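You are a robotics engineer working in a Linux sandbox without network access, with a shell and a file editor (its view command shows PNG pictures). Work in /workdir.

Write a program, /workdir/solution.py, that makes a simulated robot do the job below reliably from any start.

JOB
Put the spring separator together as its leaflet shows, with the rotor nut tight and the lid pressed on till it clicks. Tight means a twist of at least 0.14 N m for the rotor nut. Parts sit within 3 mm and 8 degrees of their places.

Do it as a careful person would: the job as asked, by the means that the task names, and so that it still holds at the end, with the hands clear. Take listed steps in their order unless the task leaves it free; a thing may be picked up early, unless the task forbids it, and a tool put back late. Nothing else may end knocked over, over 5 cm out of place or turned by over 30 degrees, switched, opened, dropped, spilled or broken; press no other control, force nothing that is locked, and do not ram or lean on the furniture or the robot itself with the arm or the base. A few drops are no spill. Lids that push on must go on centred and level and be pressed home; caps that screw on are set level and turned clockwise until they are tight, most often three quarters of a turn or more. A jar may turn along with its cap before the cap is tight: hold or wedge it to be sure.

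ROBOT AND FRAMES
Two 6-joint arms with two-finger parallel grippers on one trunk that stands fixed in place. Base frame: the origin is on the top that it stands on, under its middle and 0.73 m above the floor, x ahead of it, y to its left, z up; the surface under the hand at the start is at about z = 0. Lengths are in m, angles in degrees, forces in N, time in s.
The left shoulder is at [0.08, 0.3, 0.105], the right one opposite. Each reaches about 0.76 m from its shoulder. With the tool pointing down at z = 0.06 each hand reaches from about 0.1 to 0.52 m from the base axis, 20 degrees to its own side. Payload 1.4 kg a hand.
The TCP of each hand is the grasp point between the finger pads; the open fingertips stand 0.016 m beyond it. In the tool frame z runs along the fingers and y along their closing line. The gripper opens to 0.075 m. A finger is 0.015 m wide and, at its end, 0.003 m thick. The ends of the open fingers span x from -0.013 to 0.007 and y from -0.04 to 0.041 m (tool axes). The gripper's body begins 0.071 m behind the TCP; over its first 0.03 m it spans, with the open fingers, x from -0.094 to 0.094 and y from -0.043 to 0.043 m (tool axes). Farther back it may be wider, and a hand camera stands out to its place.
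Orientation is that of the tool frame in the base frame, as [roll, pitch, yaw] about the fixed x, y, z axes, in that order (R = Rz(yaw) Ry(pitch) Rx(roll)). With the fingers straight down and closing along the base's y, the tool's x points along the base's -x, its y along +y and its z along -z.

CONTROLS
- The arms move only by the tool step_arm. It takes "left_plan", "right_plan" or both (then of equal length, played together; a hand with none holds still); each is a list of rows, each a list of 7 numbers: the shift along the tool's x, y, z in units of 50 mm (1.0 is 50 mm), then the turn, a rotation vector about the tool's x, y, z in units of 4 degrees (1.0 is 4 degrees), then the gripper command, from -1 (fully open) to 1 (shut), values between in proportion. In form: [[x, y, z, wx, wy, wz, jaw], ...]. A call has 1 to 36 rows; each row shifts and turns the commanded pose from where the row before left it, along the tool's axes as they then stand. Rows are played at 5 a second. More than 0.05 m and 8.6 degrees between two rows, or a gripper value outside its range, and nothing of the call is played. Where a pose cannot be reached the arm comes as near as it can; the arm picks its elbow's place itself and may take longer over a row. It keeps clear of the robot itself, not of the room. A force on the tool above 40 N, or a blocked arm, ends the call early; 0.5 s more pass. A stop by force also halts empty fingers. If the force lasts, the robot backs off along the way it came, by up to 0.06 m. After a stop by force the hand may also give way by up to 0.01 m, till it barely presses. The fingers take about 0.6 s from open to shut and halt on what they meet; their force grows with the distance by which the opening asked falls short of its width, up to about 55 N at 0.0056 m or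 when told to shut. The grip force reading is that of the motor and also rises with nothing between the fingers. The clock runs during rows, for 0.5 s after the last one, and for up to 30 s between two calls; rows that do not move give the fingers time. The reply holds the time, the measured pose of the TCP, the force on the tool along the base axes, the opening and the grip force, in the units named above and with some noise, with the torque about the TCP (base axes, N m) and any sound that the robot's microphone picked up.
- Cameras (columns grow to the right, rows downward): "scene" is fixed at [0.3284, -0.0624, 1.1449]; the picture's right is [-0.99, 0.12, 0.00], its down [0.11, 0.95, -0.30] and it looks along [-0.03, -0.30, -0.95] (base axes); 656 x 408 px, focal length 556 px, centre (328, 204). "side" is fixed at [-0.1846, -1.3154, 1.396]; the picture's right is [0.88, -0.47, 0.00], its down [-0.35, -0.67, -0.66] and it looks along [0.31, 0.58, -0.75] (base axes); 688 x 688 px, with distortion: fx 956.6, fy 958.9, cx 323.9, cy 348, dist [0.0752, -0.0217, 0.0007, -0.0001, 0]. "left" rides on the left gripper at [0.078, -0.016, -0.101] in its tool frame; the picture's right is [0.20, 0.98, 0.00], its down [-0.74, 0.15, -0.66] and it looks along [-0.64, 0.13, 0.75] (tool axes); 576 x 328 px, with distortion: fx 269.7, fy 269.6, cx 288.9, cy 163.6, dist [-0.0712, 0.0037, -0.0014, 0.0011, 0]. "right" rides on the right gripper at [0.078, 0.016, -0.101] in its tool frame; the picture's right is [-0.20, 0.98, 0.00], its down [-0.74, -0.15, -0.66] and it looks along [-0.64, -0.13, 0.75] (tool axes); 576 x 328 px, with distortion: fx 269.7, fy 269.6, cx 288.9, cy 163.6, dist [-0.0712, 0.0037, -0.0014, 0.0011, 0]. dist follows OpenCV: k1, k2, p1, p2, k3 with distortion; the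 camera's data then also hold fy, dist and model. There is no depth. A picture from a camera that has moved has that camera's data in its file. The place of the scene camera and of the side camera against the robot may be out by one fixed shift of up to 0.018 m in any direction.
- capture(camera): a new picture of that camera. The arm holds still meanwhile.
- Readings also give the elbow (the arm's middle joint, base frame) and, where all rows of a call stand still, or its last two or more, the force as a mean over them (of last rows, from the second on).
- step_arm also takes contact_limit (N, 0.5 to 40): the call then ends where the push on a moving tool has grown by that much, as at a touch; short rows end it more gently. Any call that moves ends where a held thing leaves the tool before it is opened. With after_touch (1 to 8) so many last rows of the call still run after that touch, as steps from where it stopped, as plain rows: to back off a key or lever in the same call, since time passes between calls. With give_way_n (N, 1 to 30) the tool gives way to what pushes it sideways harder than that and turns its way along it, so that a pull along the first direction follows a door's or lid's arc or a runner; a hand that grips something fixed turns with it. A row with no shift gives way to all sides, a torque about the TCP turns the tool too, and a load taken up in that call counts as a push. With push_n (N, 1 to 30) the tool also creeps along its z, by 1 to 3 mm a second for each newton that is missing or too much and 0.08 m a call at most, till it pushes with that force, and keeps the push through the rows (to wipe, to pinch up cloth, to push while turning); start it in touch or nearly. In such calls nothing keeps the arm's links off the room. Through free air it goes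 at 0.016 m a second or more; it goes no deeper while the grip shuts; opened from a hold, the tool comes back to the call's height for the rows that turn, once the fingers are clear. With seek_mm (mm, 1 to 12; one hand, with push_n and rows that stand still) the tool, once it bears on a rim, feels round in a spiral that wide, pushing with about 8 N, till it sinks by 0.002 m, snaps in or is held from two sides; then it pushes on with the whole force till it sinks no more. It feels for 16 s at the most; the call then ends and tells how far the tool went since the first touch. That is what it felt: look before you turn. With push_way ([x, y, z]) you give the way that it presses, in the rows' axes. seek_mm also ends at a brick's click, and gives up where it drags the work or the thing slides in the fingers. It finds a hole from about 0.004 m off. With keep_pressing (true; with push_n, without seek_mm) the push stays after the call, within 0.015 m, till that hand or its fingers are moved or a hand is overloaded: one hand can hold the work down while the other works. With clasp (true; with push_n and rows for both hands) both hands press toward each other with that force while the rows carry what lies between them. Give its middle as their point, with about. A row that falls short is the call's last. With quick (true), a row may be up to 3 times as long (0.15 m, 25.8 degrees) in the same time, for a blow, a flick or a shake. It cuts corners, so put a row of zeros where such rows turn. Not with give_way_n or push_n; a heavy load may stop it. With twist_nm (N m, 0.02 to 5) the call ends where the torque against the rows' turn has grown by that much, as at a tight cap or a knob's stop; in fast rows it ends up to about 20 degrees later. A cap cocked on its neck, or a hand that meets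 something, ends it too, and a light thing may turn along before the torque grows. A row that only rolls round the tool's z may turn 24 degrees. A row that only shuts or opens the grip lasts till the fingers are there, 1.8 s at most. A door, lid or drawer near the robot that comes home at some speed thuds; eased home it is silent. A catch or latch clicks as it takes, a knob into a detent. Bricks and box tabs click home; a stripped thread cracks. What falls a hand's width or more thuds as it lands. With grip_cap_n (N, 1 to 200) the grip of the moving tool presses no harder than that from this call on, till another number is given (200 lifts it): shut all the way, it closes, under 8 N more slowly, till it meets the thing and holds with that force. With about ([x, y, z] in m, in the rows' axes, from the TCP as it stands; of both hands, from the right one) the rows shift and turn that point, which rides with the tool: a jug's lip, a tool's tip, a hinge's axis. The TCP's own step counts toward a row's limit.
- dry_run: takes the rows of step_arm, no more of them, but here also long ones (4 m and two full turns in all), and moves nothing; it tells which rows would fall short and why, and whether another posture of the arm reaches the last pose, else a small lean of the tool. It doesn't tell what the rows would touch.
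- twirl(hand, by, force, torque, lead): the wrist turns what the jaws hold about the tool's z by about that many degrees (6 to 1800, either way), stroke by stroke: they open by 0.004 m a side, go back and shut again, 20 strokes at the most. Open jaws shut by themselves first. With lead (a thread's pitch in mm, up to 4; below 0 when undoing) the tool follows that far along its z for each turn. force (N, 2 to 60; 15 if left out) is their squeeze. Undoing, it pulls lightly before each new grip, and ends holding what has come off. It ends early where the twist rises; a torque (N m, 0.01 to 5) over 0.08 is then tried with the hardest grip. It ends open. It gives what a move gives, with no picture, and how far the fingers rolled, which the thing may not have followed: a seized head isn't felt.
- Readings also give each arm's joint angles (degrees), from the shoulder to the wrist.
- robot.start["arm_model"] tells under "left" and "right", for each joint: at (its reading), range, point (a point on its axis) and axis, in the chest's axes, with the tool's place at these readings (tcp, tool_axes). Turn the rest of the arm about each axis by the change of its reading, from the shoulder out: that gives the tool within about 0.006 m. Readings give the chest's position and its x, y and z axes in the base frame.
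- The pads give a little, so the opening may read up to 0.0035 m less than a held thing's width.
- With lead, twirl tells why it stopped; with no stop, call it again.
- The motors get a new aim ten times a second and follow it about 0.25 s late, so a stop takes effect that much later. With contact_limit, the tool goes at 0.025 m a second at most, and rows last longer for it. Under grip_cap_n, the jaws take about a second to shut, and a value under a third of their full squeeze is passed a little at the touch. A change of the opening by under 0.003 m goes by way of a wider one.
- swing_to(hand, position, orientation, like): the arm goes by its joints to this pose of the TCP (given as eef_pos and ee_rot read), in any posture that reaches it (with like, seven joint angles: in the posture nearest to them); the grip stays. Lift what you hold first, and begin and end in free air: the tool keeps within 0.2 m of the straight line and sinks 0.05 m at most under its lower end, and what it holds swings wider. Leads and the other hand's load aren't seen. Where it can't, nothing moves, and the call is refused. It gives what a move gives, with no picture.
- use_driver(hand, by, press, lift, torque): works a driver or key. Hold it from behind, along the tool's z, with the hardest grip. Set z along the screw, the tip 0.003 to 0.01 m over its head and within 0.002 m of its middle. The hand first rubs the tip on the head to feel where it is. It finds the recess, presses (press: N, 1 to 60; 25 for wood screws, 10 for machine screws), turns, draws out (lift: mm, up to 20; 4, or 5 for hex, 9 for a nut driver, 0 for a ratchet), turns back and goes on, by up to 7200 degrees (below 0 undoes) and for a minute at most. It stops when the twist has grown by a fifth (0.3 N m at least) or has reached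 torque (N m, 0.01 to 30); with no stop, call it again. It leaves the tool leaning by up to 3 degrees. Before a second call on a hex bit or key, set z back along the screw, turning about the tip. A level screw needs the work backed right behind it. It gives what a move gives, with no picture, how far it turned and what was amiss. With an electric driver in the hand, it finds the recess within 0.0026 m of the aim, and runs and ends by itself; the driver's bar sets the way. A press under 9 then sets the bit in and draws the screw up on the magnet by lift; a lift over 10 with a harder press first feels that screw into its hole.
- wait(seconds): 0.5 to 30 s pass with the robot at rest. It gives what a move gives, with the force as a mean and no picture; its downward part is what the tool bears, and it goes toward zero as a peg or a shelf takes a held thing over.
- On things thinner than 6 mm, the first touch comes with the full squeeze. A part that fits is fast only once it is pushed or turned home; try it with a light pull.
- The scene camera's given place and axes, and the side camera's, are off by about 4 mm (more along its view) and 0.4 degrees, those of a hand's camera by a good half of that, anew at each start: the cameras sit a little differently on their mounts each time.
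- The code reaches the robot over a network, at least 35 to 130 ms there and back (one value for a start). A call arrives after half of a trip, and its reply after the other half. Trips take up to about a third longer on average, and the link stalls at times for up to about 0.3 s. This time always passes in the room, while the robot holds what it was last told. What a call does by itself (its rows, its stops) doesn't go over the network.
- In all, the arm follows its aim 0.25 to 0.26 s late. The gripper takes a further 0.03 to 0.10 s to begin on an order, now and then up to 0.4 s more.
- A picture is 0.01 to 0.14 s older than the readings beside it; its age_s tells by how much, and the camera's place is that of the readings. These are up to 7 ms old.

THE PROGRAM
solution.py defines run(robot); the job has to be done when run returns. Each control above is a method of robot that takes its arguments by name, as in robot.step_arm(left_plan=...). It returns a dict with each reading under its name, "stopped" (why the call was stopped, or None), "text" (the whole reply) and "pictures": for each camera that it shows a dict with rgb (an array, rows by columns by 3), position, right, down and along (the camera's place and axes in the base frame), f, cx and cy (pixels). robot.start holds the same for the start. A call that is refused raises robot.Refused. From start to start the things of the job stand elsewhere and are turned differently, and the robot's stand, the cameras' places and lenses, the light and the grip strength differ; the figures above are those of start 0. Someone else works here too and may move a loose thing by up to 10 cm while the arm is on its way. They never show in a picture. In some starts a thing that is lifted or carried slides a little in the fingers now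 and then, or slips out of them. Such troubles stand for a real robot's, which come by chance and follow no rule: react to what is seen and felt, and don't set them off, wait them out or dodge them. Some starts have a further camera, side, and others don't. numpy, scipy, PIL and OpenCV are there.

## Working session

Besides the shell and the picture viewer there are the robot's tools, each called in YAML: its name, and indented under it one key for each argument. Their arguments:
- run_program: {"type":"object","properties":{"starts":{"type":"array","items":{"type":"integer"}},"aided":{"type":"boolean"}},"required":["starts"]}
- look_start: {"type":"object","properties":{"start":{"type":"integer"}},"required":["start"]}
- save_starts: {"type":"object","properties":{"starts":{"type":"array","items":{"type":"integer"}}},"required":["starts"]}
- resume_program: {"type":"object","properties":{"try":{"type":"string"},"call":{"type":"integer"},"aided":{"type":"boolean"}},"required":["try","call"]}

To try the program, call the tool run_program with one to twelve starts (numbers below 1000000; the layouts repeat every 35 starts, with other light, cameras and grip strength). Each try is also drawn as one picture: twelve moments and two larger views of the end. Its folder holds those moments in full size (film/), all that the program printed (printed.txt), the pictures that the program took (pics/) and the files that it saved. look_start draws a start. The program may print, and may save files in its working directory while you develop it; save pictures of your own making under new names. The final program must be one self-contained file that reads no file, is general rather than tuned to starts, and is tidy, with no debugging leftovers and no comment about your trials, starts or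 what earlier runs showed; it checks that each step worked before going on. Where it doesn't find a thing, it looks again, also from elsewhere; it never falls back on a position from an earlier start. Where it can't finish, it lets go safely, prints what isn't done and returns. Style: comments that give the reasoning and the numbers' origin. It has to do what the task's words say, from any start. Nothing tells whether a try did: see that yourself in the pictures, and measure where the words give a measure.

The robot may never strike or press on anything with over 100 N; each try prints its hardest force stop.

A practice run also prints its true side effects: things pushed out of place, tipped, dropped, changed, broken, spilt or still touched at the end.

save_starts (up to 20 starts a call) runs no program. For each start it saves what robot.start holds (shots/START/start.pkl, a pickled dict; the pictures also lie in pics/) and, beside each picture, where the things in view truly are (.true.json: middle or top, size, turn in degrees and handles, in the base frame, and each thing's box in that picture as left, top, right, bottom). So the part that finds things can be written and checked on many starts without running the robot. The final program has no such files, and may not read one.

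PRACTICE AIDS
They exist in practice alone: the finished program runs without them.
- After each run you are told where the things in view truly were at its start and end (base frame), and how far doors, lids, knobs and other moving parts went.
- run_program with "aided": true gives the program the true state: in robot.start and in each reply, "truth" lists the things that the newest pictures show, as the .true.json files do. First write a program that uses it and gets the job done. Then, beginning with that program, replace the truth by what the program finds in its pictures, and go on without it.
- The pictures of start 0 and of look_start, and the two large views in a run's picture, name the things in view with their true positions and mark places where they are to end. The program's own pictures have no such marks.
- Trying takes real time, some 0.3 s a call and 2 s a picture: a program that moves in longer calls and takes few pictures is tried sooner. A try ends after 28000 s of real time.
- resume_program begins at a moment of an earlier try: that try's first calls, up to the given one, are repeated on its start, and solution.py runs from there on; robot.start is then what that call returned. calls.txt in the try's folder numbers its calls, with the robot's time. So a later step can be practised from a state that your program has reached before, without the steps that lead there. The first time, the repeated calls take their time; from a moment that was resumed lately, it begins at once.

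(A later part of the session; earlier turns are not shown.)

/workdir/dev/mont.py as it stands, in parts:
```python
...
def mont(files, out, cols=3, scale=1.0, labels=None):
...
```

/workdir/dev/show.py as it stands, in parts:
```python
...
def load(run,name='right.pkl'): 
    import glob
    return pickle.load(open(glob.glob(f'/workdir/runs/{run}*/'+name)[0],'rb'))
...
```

```bash
cd /workdir; cat dev/model1.py; cat dev/kerr.py; cat dev/show.py; cat dev/mont.py; ls shots/0 shots/0/pics; cat shots/0/pics/000_scene.true.json | head -80
```

```text
import sys; sys.path.insert(0,'/workdir/dev')
from show import *
from vis0 import *
D=dict(cup_r=27.5,cup_rb=27.5,cup_ri=25,cup_h=55,
 lid_r=42,lid_t=12,lid_nr=15,lid_ni=10.5,lid_h=27,
 hop_r=28,hop_ri=25.5,hop_h=46,hop_z3=38,hop_z2=16,hop_r2=13,hop_z1=12,hop_r1=10,hop_bore=7.5,hop_zi=16,hop_zi3=38,
 rot_r=32,rot_t=3,rot_hr=9,rot_h=26,rot_sq=4.3,rot_vz=14,rot_vr=30,rot_vt=1.2,
 nut_r=12.3,nut_h=14,nut_i=3,
 dr_r=40,dr_ri=37.5,dr_h=62,ch_x=104,ch_y=11,ch_z0=32,ch_z1=54,sl_x=68,sl_w=2,sl_y=9,key_x=47,key_y=6,key_z=8,
 g_w=11,g_t=6,g_z=22,g_h=37,g_bw=8.5,g_bt=1.5,g_hz=7,g_hr=3,
 rest_x=20,rest_y=18,rest_z=14,rest_s=2,
 pl_x0=-52,pl_x1=128,pl_y=52,pl_z=6,ho_r=46,ho_ri=40.5,ho_z=70,ho_f=62,notch=7,ring_x=88,ring_r=32,ring_ri=28.2,ring_z=12,
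 col_r=8,col_z=65,sq=4,sq_z=90,th_r=3,th_z=104,sq_yaw=0,bolt=8,bolt_r=4,bolt_z=9)
class O: pass
def shapes(D,names=None):
    d=O(); d.__dict__.update(D); S={}
    def want(n): return names is None or n in names
    if want('catch cup'): S['catch cup']=Shape().lathe([(0,0),(d.cup_rb,0),(d.cup_r,d.cup_h),(d.cup_ri,d.cup_h),(d.cup_ri+d.cup_rb-d.cup_r,3),(0,3)],n=70,quiet=(4,))
    if want('drum lid'): S['drum lid']=Shape().lathe([(d.lid_ni,0),(d.lid_pr,0),(d.lid_pr,d.lid_pz),(d.lid_r,d.lid_pz),(d.lid_r,d.lid_t),(d.lid_nr,d.lid_t),(d.lid_nr,d.lid_h),(d.lid_nc,d.lid_h),(d.lid_ni,d.lid_hc)],n=70,quiet=(0,2,7))
    if want('feed hopper'): S['feed hopper']=Shape().lathe([(d.hop_bore,0),(d.hop_r1,0),(d.hop_r1,d.hop_z1),(d.hop_r2,d.hop_z1),(d.hop_r2,d.hop_z2),(d.hop_r,d.hop_z3),(d.hop_r,d.hop_h),(d.hop_ri,d.hop_h),(d.hop_ri,d.hop_zi3),(d.hop_bore,d.hop_zi)],n=50,quiet=(0,2,4))
    if want('orange rotor'):
        s=Shape().lathe([(0,0),(d.rot_r,0),(d.rot_r,d.rot_t),(d.rot_hr,d.rot_t),(d.rot_hr,d.rot_h),(0,d.rot_h)],n=50); q=d.rot_sq
        s.loop([(q,q,d.rot_h),(-q,q,d.rot_h),(-q,-q,d.rot_h),(q,-q,d.rot_h)],5)
        for a in range(4): s.box((d.rot_hr-1,d.rot_vr),(-d.rot_vt,d.rot_vt),(d.rot_t,d.rot_vz),90*a,n=6)
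        S['orange rotor']=s
    if want('rotor nut'): S['rotor nut']=Shape().lathe([(d.nut_i,0),(d.nut_r,0),(d.nut_r,d.nut_h),(d.nut_i,d.nut_h)],n=30,quiet=(0,))
    if want('separator drum'):
        s=Shape().lathe([(d.dr_ri,0),(d.dr_r,0),(d.dr_r,d.dr_h),(d.dr_ri,d.dr_h)],n=90)
        s.box((38,d.ch_x),(-d.ch_y,d.ch_y),(d.ch_z0,d.ch_z1),n=14).box((38,d.key_x),(-d.key_y,d.key_y),(0,d.key_z),n=4)
        s.loop([(d.sl_x+a*d.sl_w,b*d.sl_y,d.ch_z1) for a,b in ((1,1),(-1,1),(-1,-1),(1,-1))],6)
        S['separator drum']=s
    if want('chute gate'):
        s=Shape().box((-d.g_t,d.g_t),(-d.g_w,d.g_w),(d.g_z,d.g_h),n=8).box((-d.g_bt,d.g_bt),(-d.g_bw,d.g_bw),(0,d.g_z),n=8)
        for x in (-d.g_bt,d.g_bt): s.loop([(x,d.g_hr*np.cos(a),d.g_hz+d.g_hr*np.sin(a)) for a in np.arange(12)*np.pi/6],1)
        S['chute gate']=s
    if want('gate rest'): S['gate rest']=Shape().box((-d.rest_x,d.rest_x),(d.rest_s,d.rest_y),(0,d.rest_z),n=8).box((-d.rest_x,d.rest_x),(-d.rest_y,-d.rest_s),(0,d.rest_z),n=8)
    if want('base'):
        s=Shape().box((d.pl_x0,d.pl_x1),(-d.pl_y,d.pl_y),(0,d.pl_z),n=30)
        s.lathe([(0,d.pl_z),(d.ho_r,d.pl_z),(d.ho_r,d.ho_z),(d.ho_ri,d.ho_z),(d.ho_ri,d.ho_f),(0,d.ho_f)],skip=12,n=90)
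        for y in (-d.notch,d.notch): s.line((np.sqrt(d.ho_ri**2-y*y),y,d.ho_z),(np.sqrt(d.ho_r**2-(y*d.notch_k/8)**2),y*d.notch_k/8,d.ho_z),4)
        s.lathe([(d.ring_ri,d.pl_z),(d.ring_r,d.pl_z),(d.ring_r,d.ring_z),(d.ring_rc,d.ring_z),(d.ring_ri,d.ring_zc)],c=(d.ring_x,0),n=60,quiet=(3,))
        s.lathe([(0,d.ho_f),(d.col_r,d.ho_f),(d.col_r,d.col_z),(0,d.col_z)],n=20)
        s.box((-d.sq,d.sq),(-d.sq,d.sq),(d.col_z,d.sq_z),d.sq_yaw,n=6)
        s.lathe([(0,d.sq_z),(d.th_r,d.sq_z),(d.th_r,d.th_z),(0,d.th_z)],n=12)
        for x in (d.pl_x0+d.bolt,d.pl_x1-d.bolt):
            for y in (-d.pl_y+d.bolt,d.pl_y-d.bolt): s.lathe([(0,d.pl_z),(d.bolt_r,d.pl_z),(d.bolt_r,d.bolt_z),(0,d.bolt_z)],c=(x,y),n=12,quiet=(1,))
        S['base']=s
    return S
def truepose(t):
    n=t['name']; c=np.array(t['centre']); R=Rz(t['yaw'])
    if n=='chute gate':
        R=R@Rot.from_euler('y',t['tilt'],degrees=True).as_matrix(); return pose(R,c-R@[0,0,0.0185])
    return pose(R,np.r_[(c-R@[0.032*(n=='separator drum'),0,0])[:2],0])
def fingermask(L):
    st=np.array([e['pic']['rgb'].max(2) for e in L]); m=(np.percentile(st,70,axis=0)<85).astype(np.uint8)
    m=cv2.morphologyEx(m,cv2.MORPH_CLOSE,np.ones((15,15),np.uint8)); m[240:,400:510]=1
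    return cv2.dilate(m,np.ones((9,9),np.uint8))>0
def gather(v,C,S,W,mask,names=None):
    out=[]; items={n:(S[n],inv(C)@W[n]) for n in W}
    for n in names or W:
        sh,T=items[n]
        if T[2,3]>0.42 or T[2,3]<0.02: continue
        i,P,uv,nr=visible(v,sh,T,[o for k,o in items.items() if k!=n])
        k=~mask[uv[:,1].astype(int),uv[:,0].astype(int)]&np.isfinite(nr).all(1)
        if k.sum()>5: out.append((n,i[k],P[k],uv[k],nr[k]))
    return out
def dpose(x): return pose(rotv(x[3:]),x[:3])
def fitcam(v,C,S,W,mask,names,search=True):
    if search:
        G=gather(v,C,S,W,mask,names)
        if not G: return C,0
        uv=np.vstack([g[3] for g in G]); nr=np.vstack([g[4] for g in G]); ray=v.ray(uv)
        im=cv2.GaussianBlur(v.img,(0,0),1.2); gx=cv2.Sobel(im,-1,1,0)/8; gy=cv2.Sobel(im,-1,0,1)/8
        best=(-1,None); k=np.arange(0,len(uv),max(1,len(uv)//300))
        rs=np.radians(np.array([[a,b,c] for a in np.arange(-7,7.1,0.5) for b in np.arange(-7,7.1,0.5) for c in np.arange(-6,6.1,1.5)]))
        Rs=Rot.from_rotvec(rs).as_matrix(); U=np.nan_to_num(v.project(np.einsum('kij,nj->kni',Rs,ray[k]))).astype(np.float32)
        a=cv2.remap(gx,U[...,0],U[...,1],cv2.INTER_LINEAR); b=cv2.remap(gy,U[...,0],U[...,1],cv2.INTER_LINEAR)
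        g=np.linalg.norm(a*nr[k,0,None]+b*nr[k,1,None],axis=2); sc=np.sqrt(g).mean(1)
        C=C@pose(Rs[sc.argmax()].T,[0,0,0])
    for sig in ((4,4,3,3,2,2,1.5,1.2,1) if search else (2,1.5,1.2,1)):
        G=gather(v,C,S,W,mask,names)
        if not G: return C,0
        uv=np.vstack([g[3] for g in G]); nr=np.vstack([g[4] for g in G]); Pc=np.vstack([apply(inv(C)@W[g[0]],g[2]) for g in G])
        d,g=v.match(uv,nr,sig)
        J=np.stack([((v.project(apply(inv(dpose(np.eye(6)[j]*1e-5)),Pc))-uv)*nr).sum(1)/1e-5 for j in range(6)],1)
        x=np.zeros(6)
        for it in range(4):
            r=d-J@x; w=np.minimum(g/15,1)/(1+(r/(0.5*sig))**2)
            x=np.linalg.solve(J.T@(J*w[:,None])+np.diag([1/0.002**2]*3+[1/0.02**2]*3)*sig**2,J.T@(w*d))
        C=C@dpose(x)
    return C,np.mean((np.abs(d)<0.7)&(g>5))
import sys; sys.path.insert(0,'/workdir/dev')
from ba import *
from scipy.optimize import least_squares
L=load('005'); Cs,W,D=pickle.load(open('dev/ba5b.pkl','rb'))
st=pickle.load(open('shots/5/start.pkl','rb')); k=Kin(st,'right')
cam=inv(pose(Rm(st['right_ee_rot']),st['right_eef_pos']))@View(st['pictures']['right']).T
Q=np.array([k.ik(View(e['pic']).T@inv(cam)) for e in L])
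print(np.abs(Q-np.array([e['q'] for e in L])).max(0))
def tau(q):
    T,P,A=k.chain(q); out=np.zeros(6)
    ms=[(1,(P[1]+P[2])/2,1.2),(2,(P[2]+P[3])/2,1.0),(3,(P[3]+P[4])/2,0.45),(4,(P[4]+P[5])/2,0.4),(5,(T@[-0.04,0,-0.1,1])[:3],0.7)]
    for j in range(6):
        for l,c,m in ms:
            if l>=j: out[j]+=A[j]@np.cross(c-P[j],[0,0,-9.81*m])
    return out
Tau=np.array([tau(q) for q in Q]); dirn=np.sign(np.diff(np.vstack([Q[:1],Q]),axis=0))
def res(x,use):
    o=[]
    for q,t,dr,C in zip(Q,Tau,dirn,Cs):
        qq=q+x[:6]+use[0]*x[12:18]*t+use[1]*x[18:24]*dr+use[2]*x[24:30]*np.sign(t)
        T=pose(rotv(np.r_[x[33:35],0]*use[3]/100),x[30:33]/1000*use[3])@k.fk(qq)@cam@dpose(np.r_[x[6:9]/1000,np.radians(x[9:12])])@inv(cam); Tt=C@inv(cam)
        o.append(np.r_[(Tt[:3,3]-T[:3,3])*1000,np.degrees(Rot.from_matrix(Tt[:3,:3]@T[:3,:3].T).as_rotvec())*3])
    return np.r_[np.array(o).ravel(),x*0.02]
np.set_printoptions(linewidth=200,suppress=True,precision=2)
for use in ((0,0,0,0),(1,0,0,0),(1,1,0,0),(1,1,1,0),(1,1,1,1)):
    r=least_squares(res,np.zeros(35),args=(use,),loss='soft_l1'); e=r.fun[:-35].reshape(-1,6)/[1,1,1,3,3,3]
    print(use,'rms',1.48*np.median(np.abs(e),0)); print('  off',r.x[:6],'cam',r.x[6:12],'comp',r.x[12:18],'\n  dir',r.x[18:24],'sgn',r.x[24:30],r.x[30:])
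camx=cam@dpose(np.r_[r.x[6:9]/1000,np.radians(r.x[9:12])])
for i,(q,t,C) in enumerate(zip(Q,Tau,Cs)):
    if i%2==0: print(i,q,k.ik(C@inv(camx))-q,t)
import sys,pickle; sys.path.insert(0,'/workdir/dev')
from mont import *
from core0 import *
def load(run,name='right.pkl'): 
    import glob
    return pickle.load(open(glob.glob(f'/workdir/runs/{run}*/'+name)[0],'rb'))
def bgr(e): return e['pic']['rgb'][...,::-1].copy()
def crop(e,c=(289,75),r=70,s=4):
    im=bgr(e); M=np.array([[s,0,-s*(c[0]-r)+ (s-1)/2],[0,s,-s*(c[1]-r)+(s-1)/2]],float)
    return cv2.warpAffine(im,M,(2*r*s,2*r*s),flags=cv2.INTER_CUBIC)
import sys, cv2, numpy as np
def mont(files, out, cols=3, scale=1.0, labels=None):
    ims=[cv2.imread(f) if isinstance(f,str) else f for f in files]
    ims=[cv2.resize(i,None,fx=scale,fy=scale,interpolation=cv2.INTER_AREA if scale<1 else cv2.INTER_CUBIC) for i in ims]
    h=max(i.shape[0] for i in ims); w=max(i.shape[1] for i in ims)
    rows=(len(ims)+cols-1)//cols
    M=np.zeros((rows*h,cols*w,3),np.uint8)
    for k,i in enumerate(ims):
        r,c=divmod(k,cols); M[r*h:r*h+i.shape[0],c*w:c*w+i.shape[1]]=i
        if labels: cv2.putText(M,str(labels[k]),(c*w+4,r*h+18),cv2.FONT_HERSHEY_SIMPLEX,0.6,(0,255,255),2)
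    cv2.imwrite(out,M)
shots/0:
pics
start.pkl

shots/0/pics:
000_left.json
000_left.png
000_left.true.json
000_right.json
000_right.png
000_right.true.json
000_scene.json
000_scene.png
000_scene.true.json
000_side.json
000_side.png
000_side.true.json
{"time_s": 0.0, "things": [{"name": "catch cup", "centre": [0.354, -0.258, 0.028], "size": [0.055, 0.055, 0.055], "yaw": 173.0, "tilt": 0, "foot_top_z": [0.0, 0.055], "box": [286, 263, 314, 293]}, {"name": "orange rotor", "centre": [0.219, -0.215, 0.013], "size": [0.064, 0.064, 0.026], "yaw": 24.0, "tilt": 0, "foot_top_z": [0.0, 0.026], "box": [353, 278, 385, 310]}, {"name": "separator drum", "centre": [0.46, -0.164, 0.031], "size": [0.144, 0.08, 0.062], "yaw": 78.0, "tilt": 0, "foot_top_z": [0.0, 0.062], "box": [231, 293, 276, 371]}, {"name": "chute gate", "centre": [0.439, -0.363, 0.006], "size": [0.012, 0.022, 0.037], "yaw": -162.0, "tilt": 90, "foot_top_z": [0.0, 0.012], "box": [247, 228, 266, 243]}, {"name": "feed hopper", "centre": [0.401, -0.587, 0.023], "size": [0.056, 0.056, 0.046], "yaw": -177.0, "tilt": 0, "foot_top_z": [0.0, 0.046], "box": [250, 119, 276, 144]}, {"name": "rotor nut", "centre": [0.157, -0.422, 0.007], "size": [0.025, 0.025, 0.014], "yaw": 117.0, "tilt": 0, "foot_top_z": [0.0, 0.014], "box": [378, 189, 390, 201]}, {"name": "drum lid", "centre": [0.188, -0.567, 0.014], "size": [0.084, 0.084, 0.027], "yaw": -117.0, "tilt": 0, "foot_top_z": [0.0, 0.027], "box": [342, 118, 379, 153]}, {"name": "return spring", "centre": [0.358, 0.338, 0.025], "size": [0.019, 0.019, 0.05], "yaw": 90.0, "tilt": 0, "foot_top_z": [0.0, 0.05]}, {"name": "press ram", "centre": [0.448, 0.373, 0.045], "size": [0.14, 0.032, 0.089], "yaw": -95.0, "tilt": 0, "foot_top_z": [0.0, 0.089]}, {"name": "return spring", "centre": [0.343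, 0.408, 0.025], "size": [0.019, 0.019, 0.05], "yaw": 160.0, "tilt": 0, "foot_top_z": [0.0, 0.05]}, {"name": "brass die", "centre": [0.243, 0.173, 0.008], "size": [0.068, 0.036, 0.016], "yaw": -84.0, "tilt": 0, "foot_top_z": [0.0, 0.016]}, {"name": "hand press leaflet", "centre": [0.632, 0.188, 0.133], "size": [0.42, 0.193, 0.265], "yaw": -90.0, "tilt": 0, "foot_top_z": [0.0, 0.265]}, {"name": "thumb nut", "centre": [0.373, 0.053, 0.007], "size": [0.028, 0.028, 0.014], "yaw": 90.0, "tilt": 0, "foot_top_z": [0.0, 0.014]}, {"name": "gate rest", "centre": [0.238, -0.452, 0.007], "size": [0.04, 0.036, 0.014], "yaw": 0.0, "tilt": 0, "foot_top_z": [0.0, 0.014], "box": [335, 176, 355, 196]}, {"name": "press bridge", "centre": [0.463, 0.018, 0.006], "size": [0.14, 0.028, 0.012], "yaw": -86.0, "tilt": 0, "foot_top_z": [0.0, 0.012], "box": [247, 391, 264, 408]}, {"name": "palm knob", "centre": [0.283, 0.028, 0.015], "size": [0.04, 0.04, 0.029], "yaw": 90.0, "tilt": 0, "foot_top_z": [0.0, 0.029]}]}
```

View /workdir/start0/pics/000_scene.png

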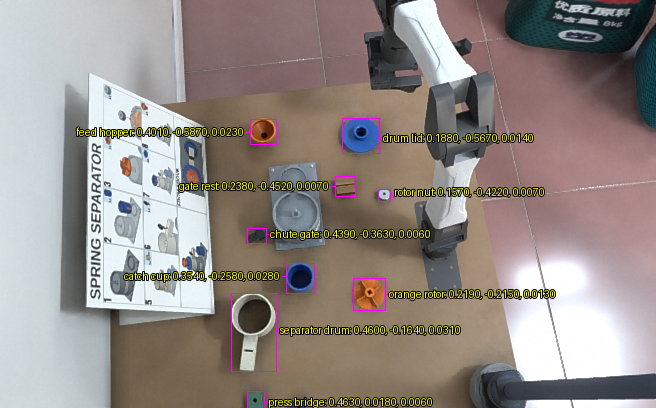

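```bash
cd /workdir; python3 -c "
import sys; sys.path.insert(0,'dev')
from mont import *
mont([f'shots/{i}/pics/000_scene.png' for i in range(0,12)],'dev/m.png',3,1.0,list(range(12)))
mont([f'shots/{i}/pics/000_side.png' for i in range(0,6)],'dev/m2.png',3,1.0,list(range(6)))
"; ls runs/*; cat runs/004_start1/printed.txt | head -40; python3 -c "
import pickle
s=pickle.load(open('/workdir/shots/3/start.pkl','rb'))
for k,v in s.items():
    if k=='pictures':
        for c,p in v.items(): print(c,{a:(b if a!='rgb' else b.shape) for a,b in p.items()})
    else: print(k,v)
"
```

```text
runs/002_start1:
pics

runs/004_start1:
calls.txt
film
film.png
pics
printed.txt
solution.py

runs/005_start5:
calls.txt
film
film.png
pics
printed.txt
right.pkl
solution.py

runs/006_start12:
calls.txt
film
film.png
left.pkl
pics
printed.txt
right.pkl
solution.py
dict_keys(['stopped', 'text', 't', 'left_eef_pos', 'left_ee_rot', 'left_ft_force', 'left_ft_torque', 'left_opening', 'left_gripper_force', 'left_joint angles', 'left_elbow', 'right_eef_pos', 'right_ee_rot', 'right_ft_force', 'right_ft_torque', 'right_opening', 'right_gripper_force', 'right_joint angles', 'right_elbow', 'chest position', 'chest axes', 'truth', 'pictures', 'arm_model'])
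go [ 0.36  -0.297  0.22 ] err mm [ 24.9   0.1 -67.4] deg [0.2 1.1 0.2] None [3.6, -0.1, 2.1] [0.4, 23.5, 0.0, 70.1, 87.5, 89.8, 0.3]
t: 1.0
left_eef_pos: [0.3972, 0.2973, 0.1133]
left_ee_rot: [-179.8, -1.1, -180.0]
left_ft_force: [-0.5, 0.4, -0.3]
left_ft_torque: [-0.01, 0.02, 0.01]
left_opening: 0.075
left_gripper_force: 0.1
left_joint angles: [0.3, 25.6, 0.0, 76.0, 79.5, 89.8, 0.4]
left_elbow: [0.194, 0.2991, 0.343]
right_eef_pos: [0.3849, -0.2969, 0.1526]
right_ee_rot: [179.8, -1.1, -179.8]
right_ft_force: [3.6, -0.1, 2.1]
right_ft_torque: [0.0, -0.03, -0.02]
right_opening: 0.075
right_gripper_force: 0.0
right_joint angles: [0.4, 23.5, 0.0, 70.1, 87.5, 89.8, 0.3]
right_elbow: [0.1848, -0.299, 0.3472]
right hand out of reach, approached as far as the arm can: row 2 (row 2: joint 4 at its end (1 is at the shoulder); short by 0.006 m and 0.0 degrees)
right joints allow a turn about the tool's z of: [120.0, -120.0]
chest position: [-0.0001, -0.0001, 0.1052]
chest axes: [[1.0, 0.0, 0.0], [0.0, 1.0, 0.0], [0.0, 0.0, 1.0]]
dict_keys(['stopped', 'text', 't', 'left_eef_pos', 'left_ee_rot', 'left_ft_force', 'left_ft_torque', 'left_opening', 'left_gripper_force', 'left_joint angles', 'left_elbow', 'right_eef_pos', 'right_ee_rot', 'right_ft_force', 'right_ft_torque', 'right_opening', 'right_gripper_force', 'right_joint angles', 'right_elbow', 'right hand out of reach, approached as far as the arm can', "right joints allow a turn about the tool's z of", 'chest position', 'chest axes', 'truth', 'pictures']) dict_keys([])
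go [ 0.5602 -0.266   0.1752] err mm [-88.2 -17.2 -10.3] deg [ 0.2  9.8 -0.1] None [-5.8, -0.1, -3.2] [2.2, 37.0, 0.0, 45.1, 87.8, 90.2, 2.3]
go [ 0.5602 -0.166   0.1752] err mm [-75.5 -96.9 -11.3] deg [0.1 8.3 0. ] None [-10.9, -1.5, -6.1] [4.8, 39.8, 0.0, 40.5, 88.0, 90.8, 4.7]
go [ 0.5602 -0.066   0.1752] err mm [ -67.8 -176.8  -11.3] deg [0.5 7.  0.1] None [-2.7, -0.8, -0.9] [7.3, 41.7, 0.0, 37.2, 88.1, 91.2, 7.1]
go [0.5602 0.034  0.1752] err mm [ -65.4 -262.4  -13.9] deg [0.3 6.3 0.2] None [6.7, 2.0, 3.0] [9.2, 42.0, 0.0, 37.5, 86.9, 91.9, 8.8]
go [0.5197 0.034  0.1251] err mm [ -18.5 -190.3   26.4] deg [0.4 4.1 0.2] None [7.0, 2.6, 3.3] [18.0, 47.7, 0.0, 29.5, 87.5, 94.5, 17.3]
go [ 0.5197 -0.066   0.1251] err mm [-10.8 -47.8   8.5] deg [ 0.2  2.2 -0. ] None [2.6, 0.0, 0.2] [22.9, 53.0, 0.0, 24.3, 86.2, 96.7, 22.0]
go [ 0.5197 -0.166   0.1251] err mm [-0.8  0.2  0.4] deg [-0.4  0.2 -0.2] None [3.0, 1.5, 1.4] [17.0, 42.0, 0.0, 46.7, 72.4, 96.1, 16.1]
go [ 0.5197 -0.266   0.1251] err mm [-0.4  1.  -0.1] deg [-0.1 -0.2  0.1] None [10.7, 1.8, 3.6] [4.5, 34.9, 0.0, 58.9, 66.2, 91.6, 4.1]
taken
dict_keys(['stopped', 'text', 'taken', 'truth', 'pictures']) dict_keys(['right'])
stopped None
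text t: 0.0
left_eef_pos: [0.3972, 0.2968, 0.102]
left_ee_rot: [-179.8, -1.3, 180.0]
left_ft_force: [-0.8, 0.7, -0.4]
left_ft_torque: [-0.02, 0.0, 0.01]
left_opening: 0.075
left_gripper_force: 0.0
left_joint angles: [0.4, 25.6, 0.0, 78.5, 77.1, 89.8, 0.3]
left_elbow: [0.194, 0.2988, 0.3429]
right_eef_pos: [0.3984, -0.2972, 0.1189]
right_ee_rot: [179.8, -1.5, -179.9]
right_ft_force: [-0.9, -0.6, 0.0]
right_ft_torque: [-0.03, -0.02, -0.01]
right_opening: 0.075
right_gripper_force: 0.0
right_joint angles: [0.4, 26.4, 0.0, 73.6, 81.6, 89.8, 0.3]
right_elbow: [0.1971, -0.2989, 0.3421]
chest position: [-0.0001, 0.0001, 0.105]
chest axes: [[1.0, 0.0, 0.0], [0.0, 1.0, 0.0], [0.0, 0.0, 1.0]]
t 0.0
left_eef_pos [0.3972, 0.2968, 0.102]
left_ee_rot [-179.8, -1.3, 180.0]
left_ft_force [-0.8, 0.7, -0.4]
left_ft_torque [-0.02, 0.0, 0.01]
left_opening 0.075
left_gripper_force 0.0
left_joint angles [0.4, 25.6, 0.0, 78.5, 77.1, 89.8, 0.3]
left_elbow [0.194, 0.2988, 0.3429]
right_eef_pos [0.3984, -0.2972, 0.1189]
right_ee_rot [179.8, -1.5, -179.9]
right_ft_force [-0.9, -0.6, 0.0]
right_ft_torque [-0.03, -0.02, -0.01]
right_opening 0.075
right_gripper_force 0.0
right_joint angles [0.4, 26.4, 0.0, 73.6, 81.6, 89.8, 0.3]
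right_elbow [0.1971, -0.2989, 0.3421]
chest position [-0.0001, 0.0001, 0.105]
chest axes [[1.0, 0.0, 0.0], [0.0, 1.0, 0.0], [0.0, 0.0, 1.0]]
scene {'position': array([-0.0831, -0.0603,  1.3085]), 'right': array([ 0.1106, -0.9939,  0.    ]), 'down': array([-0.9577, -0.1066, -0.2673]), 'along': array([ 0.2657,  0.0296, -0.9636]), 'f': 560.5, 'cx': 328.0, 'cy': 204.0, 'age_s': 0.081, 'rgb': (408, 656, 3)}
right {'position': array([ 0.3224, -0.282 ,  0.2221]), 'right': array([ 0.202 ,  0.9794, -0.0028]), 'down': array([ 0.7557, -0.1541,  0.6366]), 'along': array([ 0.623 , -0.1307, -0.7712]), 'f': 269.7, 'cx': 288.9, 'cy': 163.6, 'fy': 269.6, 'dist': array([-0.0712,  0.0037, -0.0014,  0.0011,  0.    ]), 'model': 'radial', 'age_s': 0.018, 'rgb': (328, 576, 3)}
left {'position': array([0.3224, 0.282 , 0.2043]), 'right': array([-2.021e-01,  9.793e-01, -1.000e-04]), 'down': array([0.7525, 0.1554, 0.64  ]), 'along': array([ 0.6267,  0.1293, -0.7684]), 'f': 269.7, 'cx': 288.9, 'cy': 163.6, 'fy': 269.6, 'dist': array([-0.0712,  0.0037, -0.0014,  0.0011,  0.    ]), 'model': 'radial', 'age_s': 0.035, 'rgb': (328, 576, 3)}
side {'position': array([-0.404 , -1.1618,  1.0067]), 'right': array([ 0.8474, -0.5309,  0.    ]), 'down': array([-0.2855, -0.4557, -0.8431]), 'along': array([ 0.4477,  0.7145, -0.5377]), 'f': 956.6, 'cx': 323.9, 'cy': 348.0, 'fy': 958.9, 'dist': array([ 0.0752, -0.0217,  0.0007, -0.0001,  0.    ]), 'model': 'radial', 'age_s': 0.108, 'rgb': (688, 688, 3)}
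arm_model {'left': {'at': [0.37, 25.65, 0.0, 78.49, 77.12, 89.75, 0.33], 'range': [[-148.0, 173.0], [-88.0, 118.0], [0.0, 0.0], [2.0, 175.0], [-88.0, 88.0], [2.0, 178.0], [-118.0, 118.0]], 'point': [[0.06, 0.3, -0.0409], [0.08, 0.2998, 0.0], [0.08, 0.2998, 0.0], [0.1943, 0.2991, 0.238], [0.4465, 0.2975, 0.2364], [0.4844, 0.2972, 0.1615], [0.4441, 0.2973, 0.1271]], 'axis': [[0.0, 0.0, -1.0], [0.0065, 1.0, 0.0], [0.0, 0.0, 0.0], [0.0065, 1.0, 0.0], [0.0065, 1.0, 0.0], [0.9997, -0.0065, -0.0218], [0.0218, 0.0042, 0.9998]], 'slides': [False, False, False, False, False, False, False], 'tcp': [0.3973, 0.2968, -0.0029], 'tool_axes': [[-0.9998, 0.0008, 0.0218], [0.0007, 1.0, -0.0042], [-0.0218, -0.0042, -0.9998]]}, 'right': {'at': [0.37, 26.36, 0.0, 73.63, 81.55, 89.8, 0.29], 'range': [[-148.0, 173.0], [-88.0, 118.0], [0.0, 0.0], [2.0, 175.0], [-88.0, 88.0], [2.0, 178.0], [-118.0, 118.0]], 'point': [[0.06, -0.3, -0.0409], [0.08, -0.2998, 0.0], [0.08, -0.2998, 0.0], [0.1972, -0.2991, 0.2366], [0.4489, -0.2975, 0.2532], [0.4864, -0.2972, 0.1781], [0.446, -0.2974, 0.1439]], 'axis': [[0.0, 0.0, 1.0], [-0.0065, 1.0, 0.0], [0.0, 0.0, 0.0], [-0.0065, 1.0, 0.0], [-0.0065, 1.0, 0.0], [-0.9996, -0.0065, 0.0269], [-0.027, 0.0032, -0.9996]], 'slides': [False, False, False, False, False, False, False], 'tcp': [0.3984, -0.297, 0.0141], 'tool_axes': [[-0.9996, -0.0014, 0.027], [-0.0014, 1.0, 0.0033], [-0.027, 0.0032, -0.9996]]}}
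```

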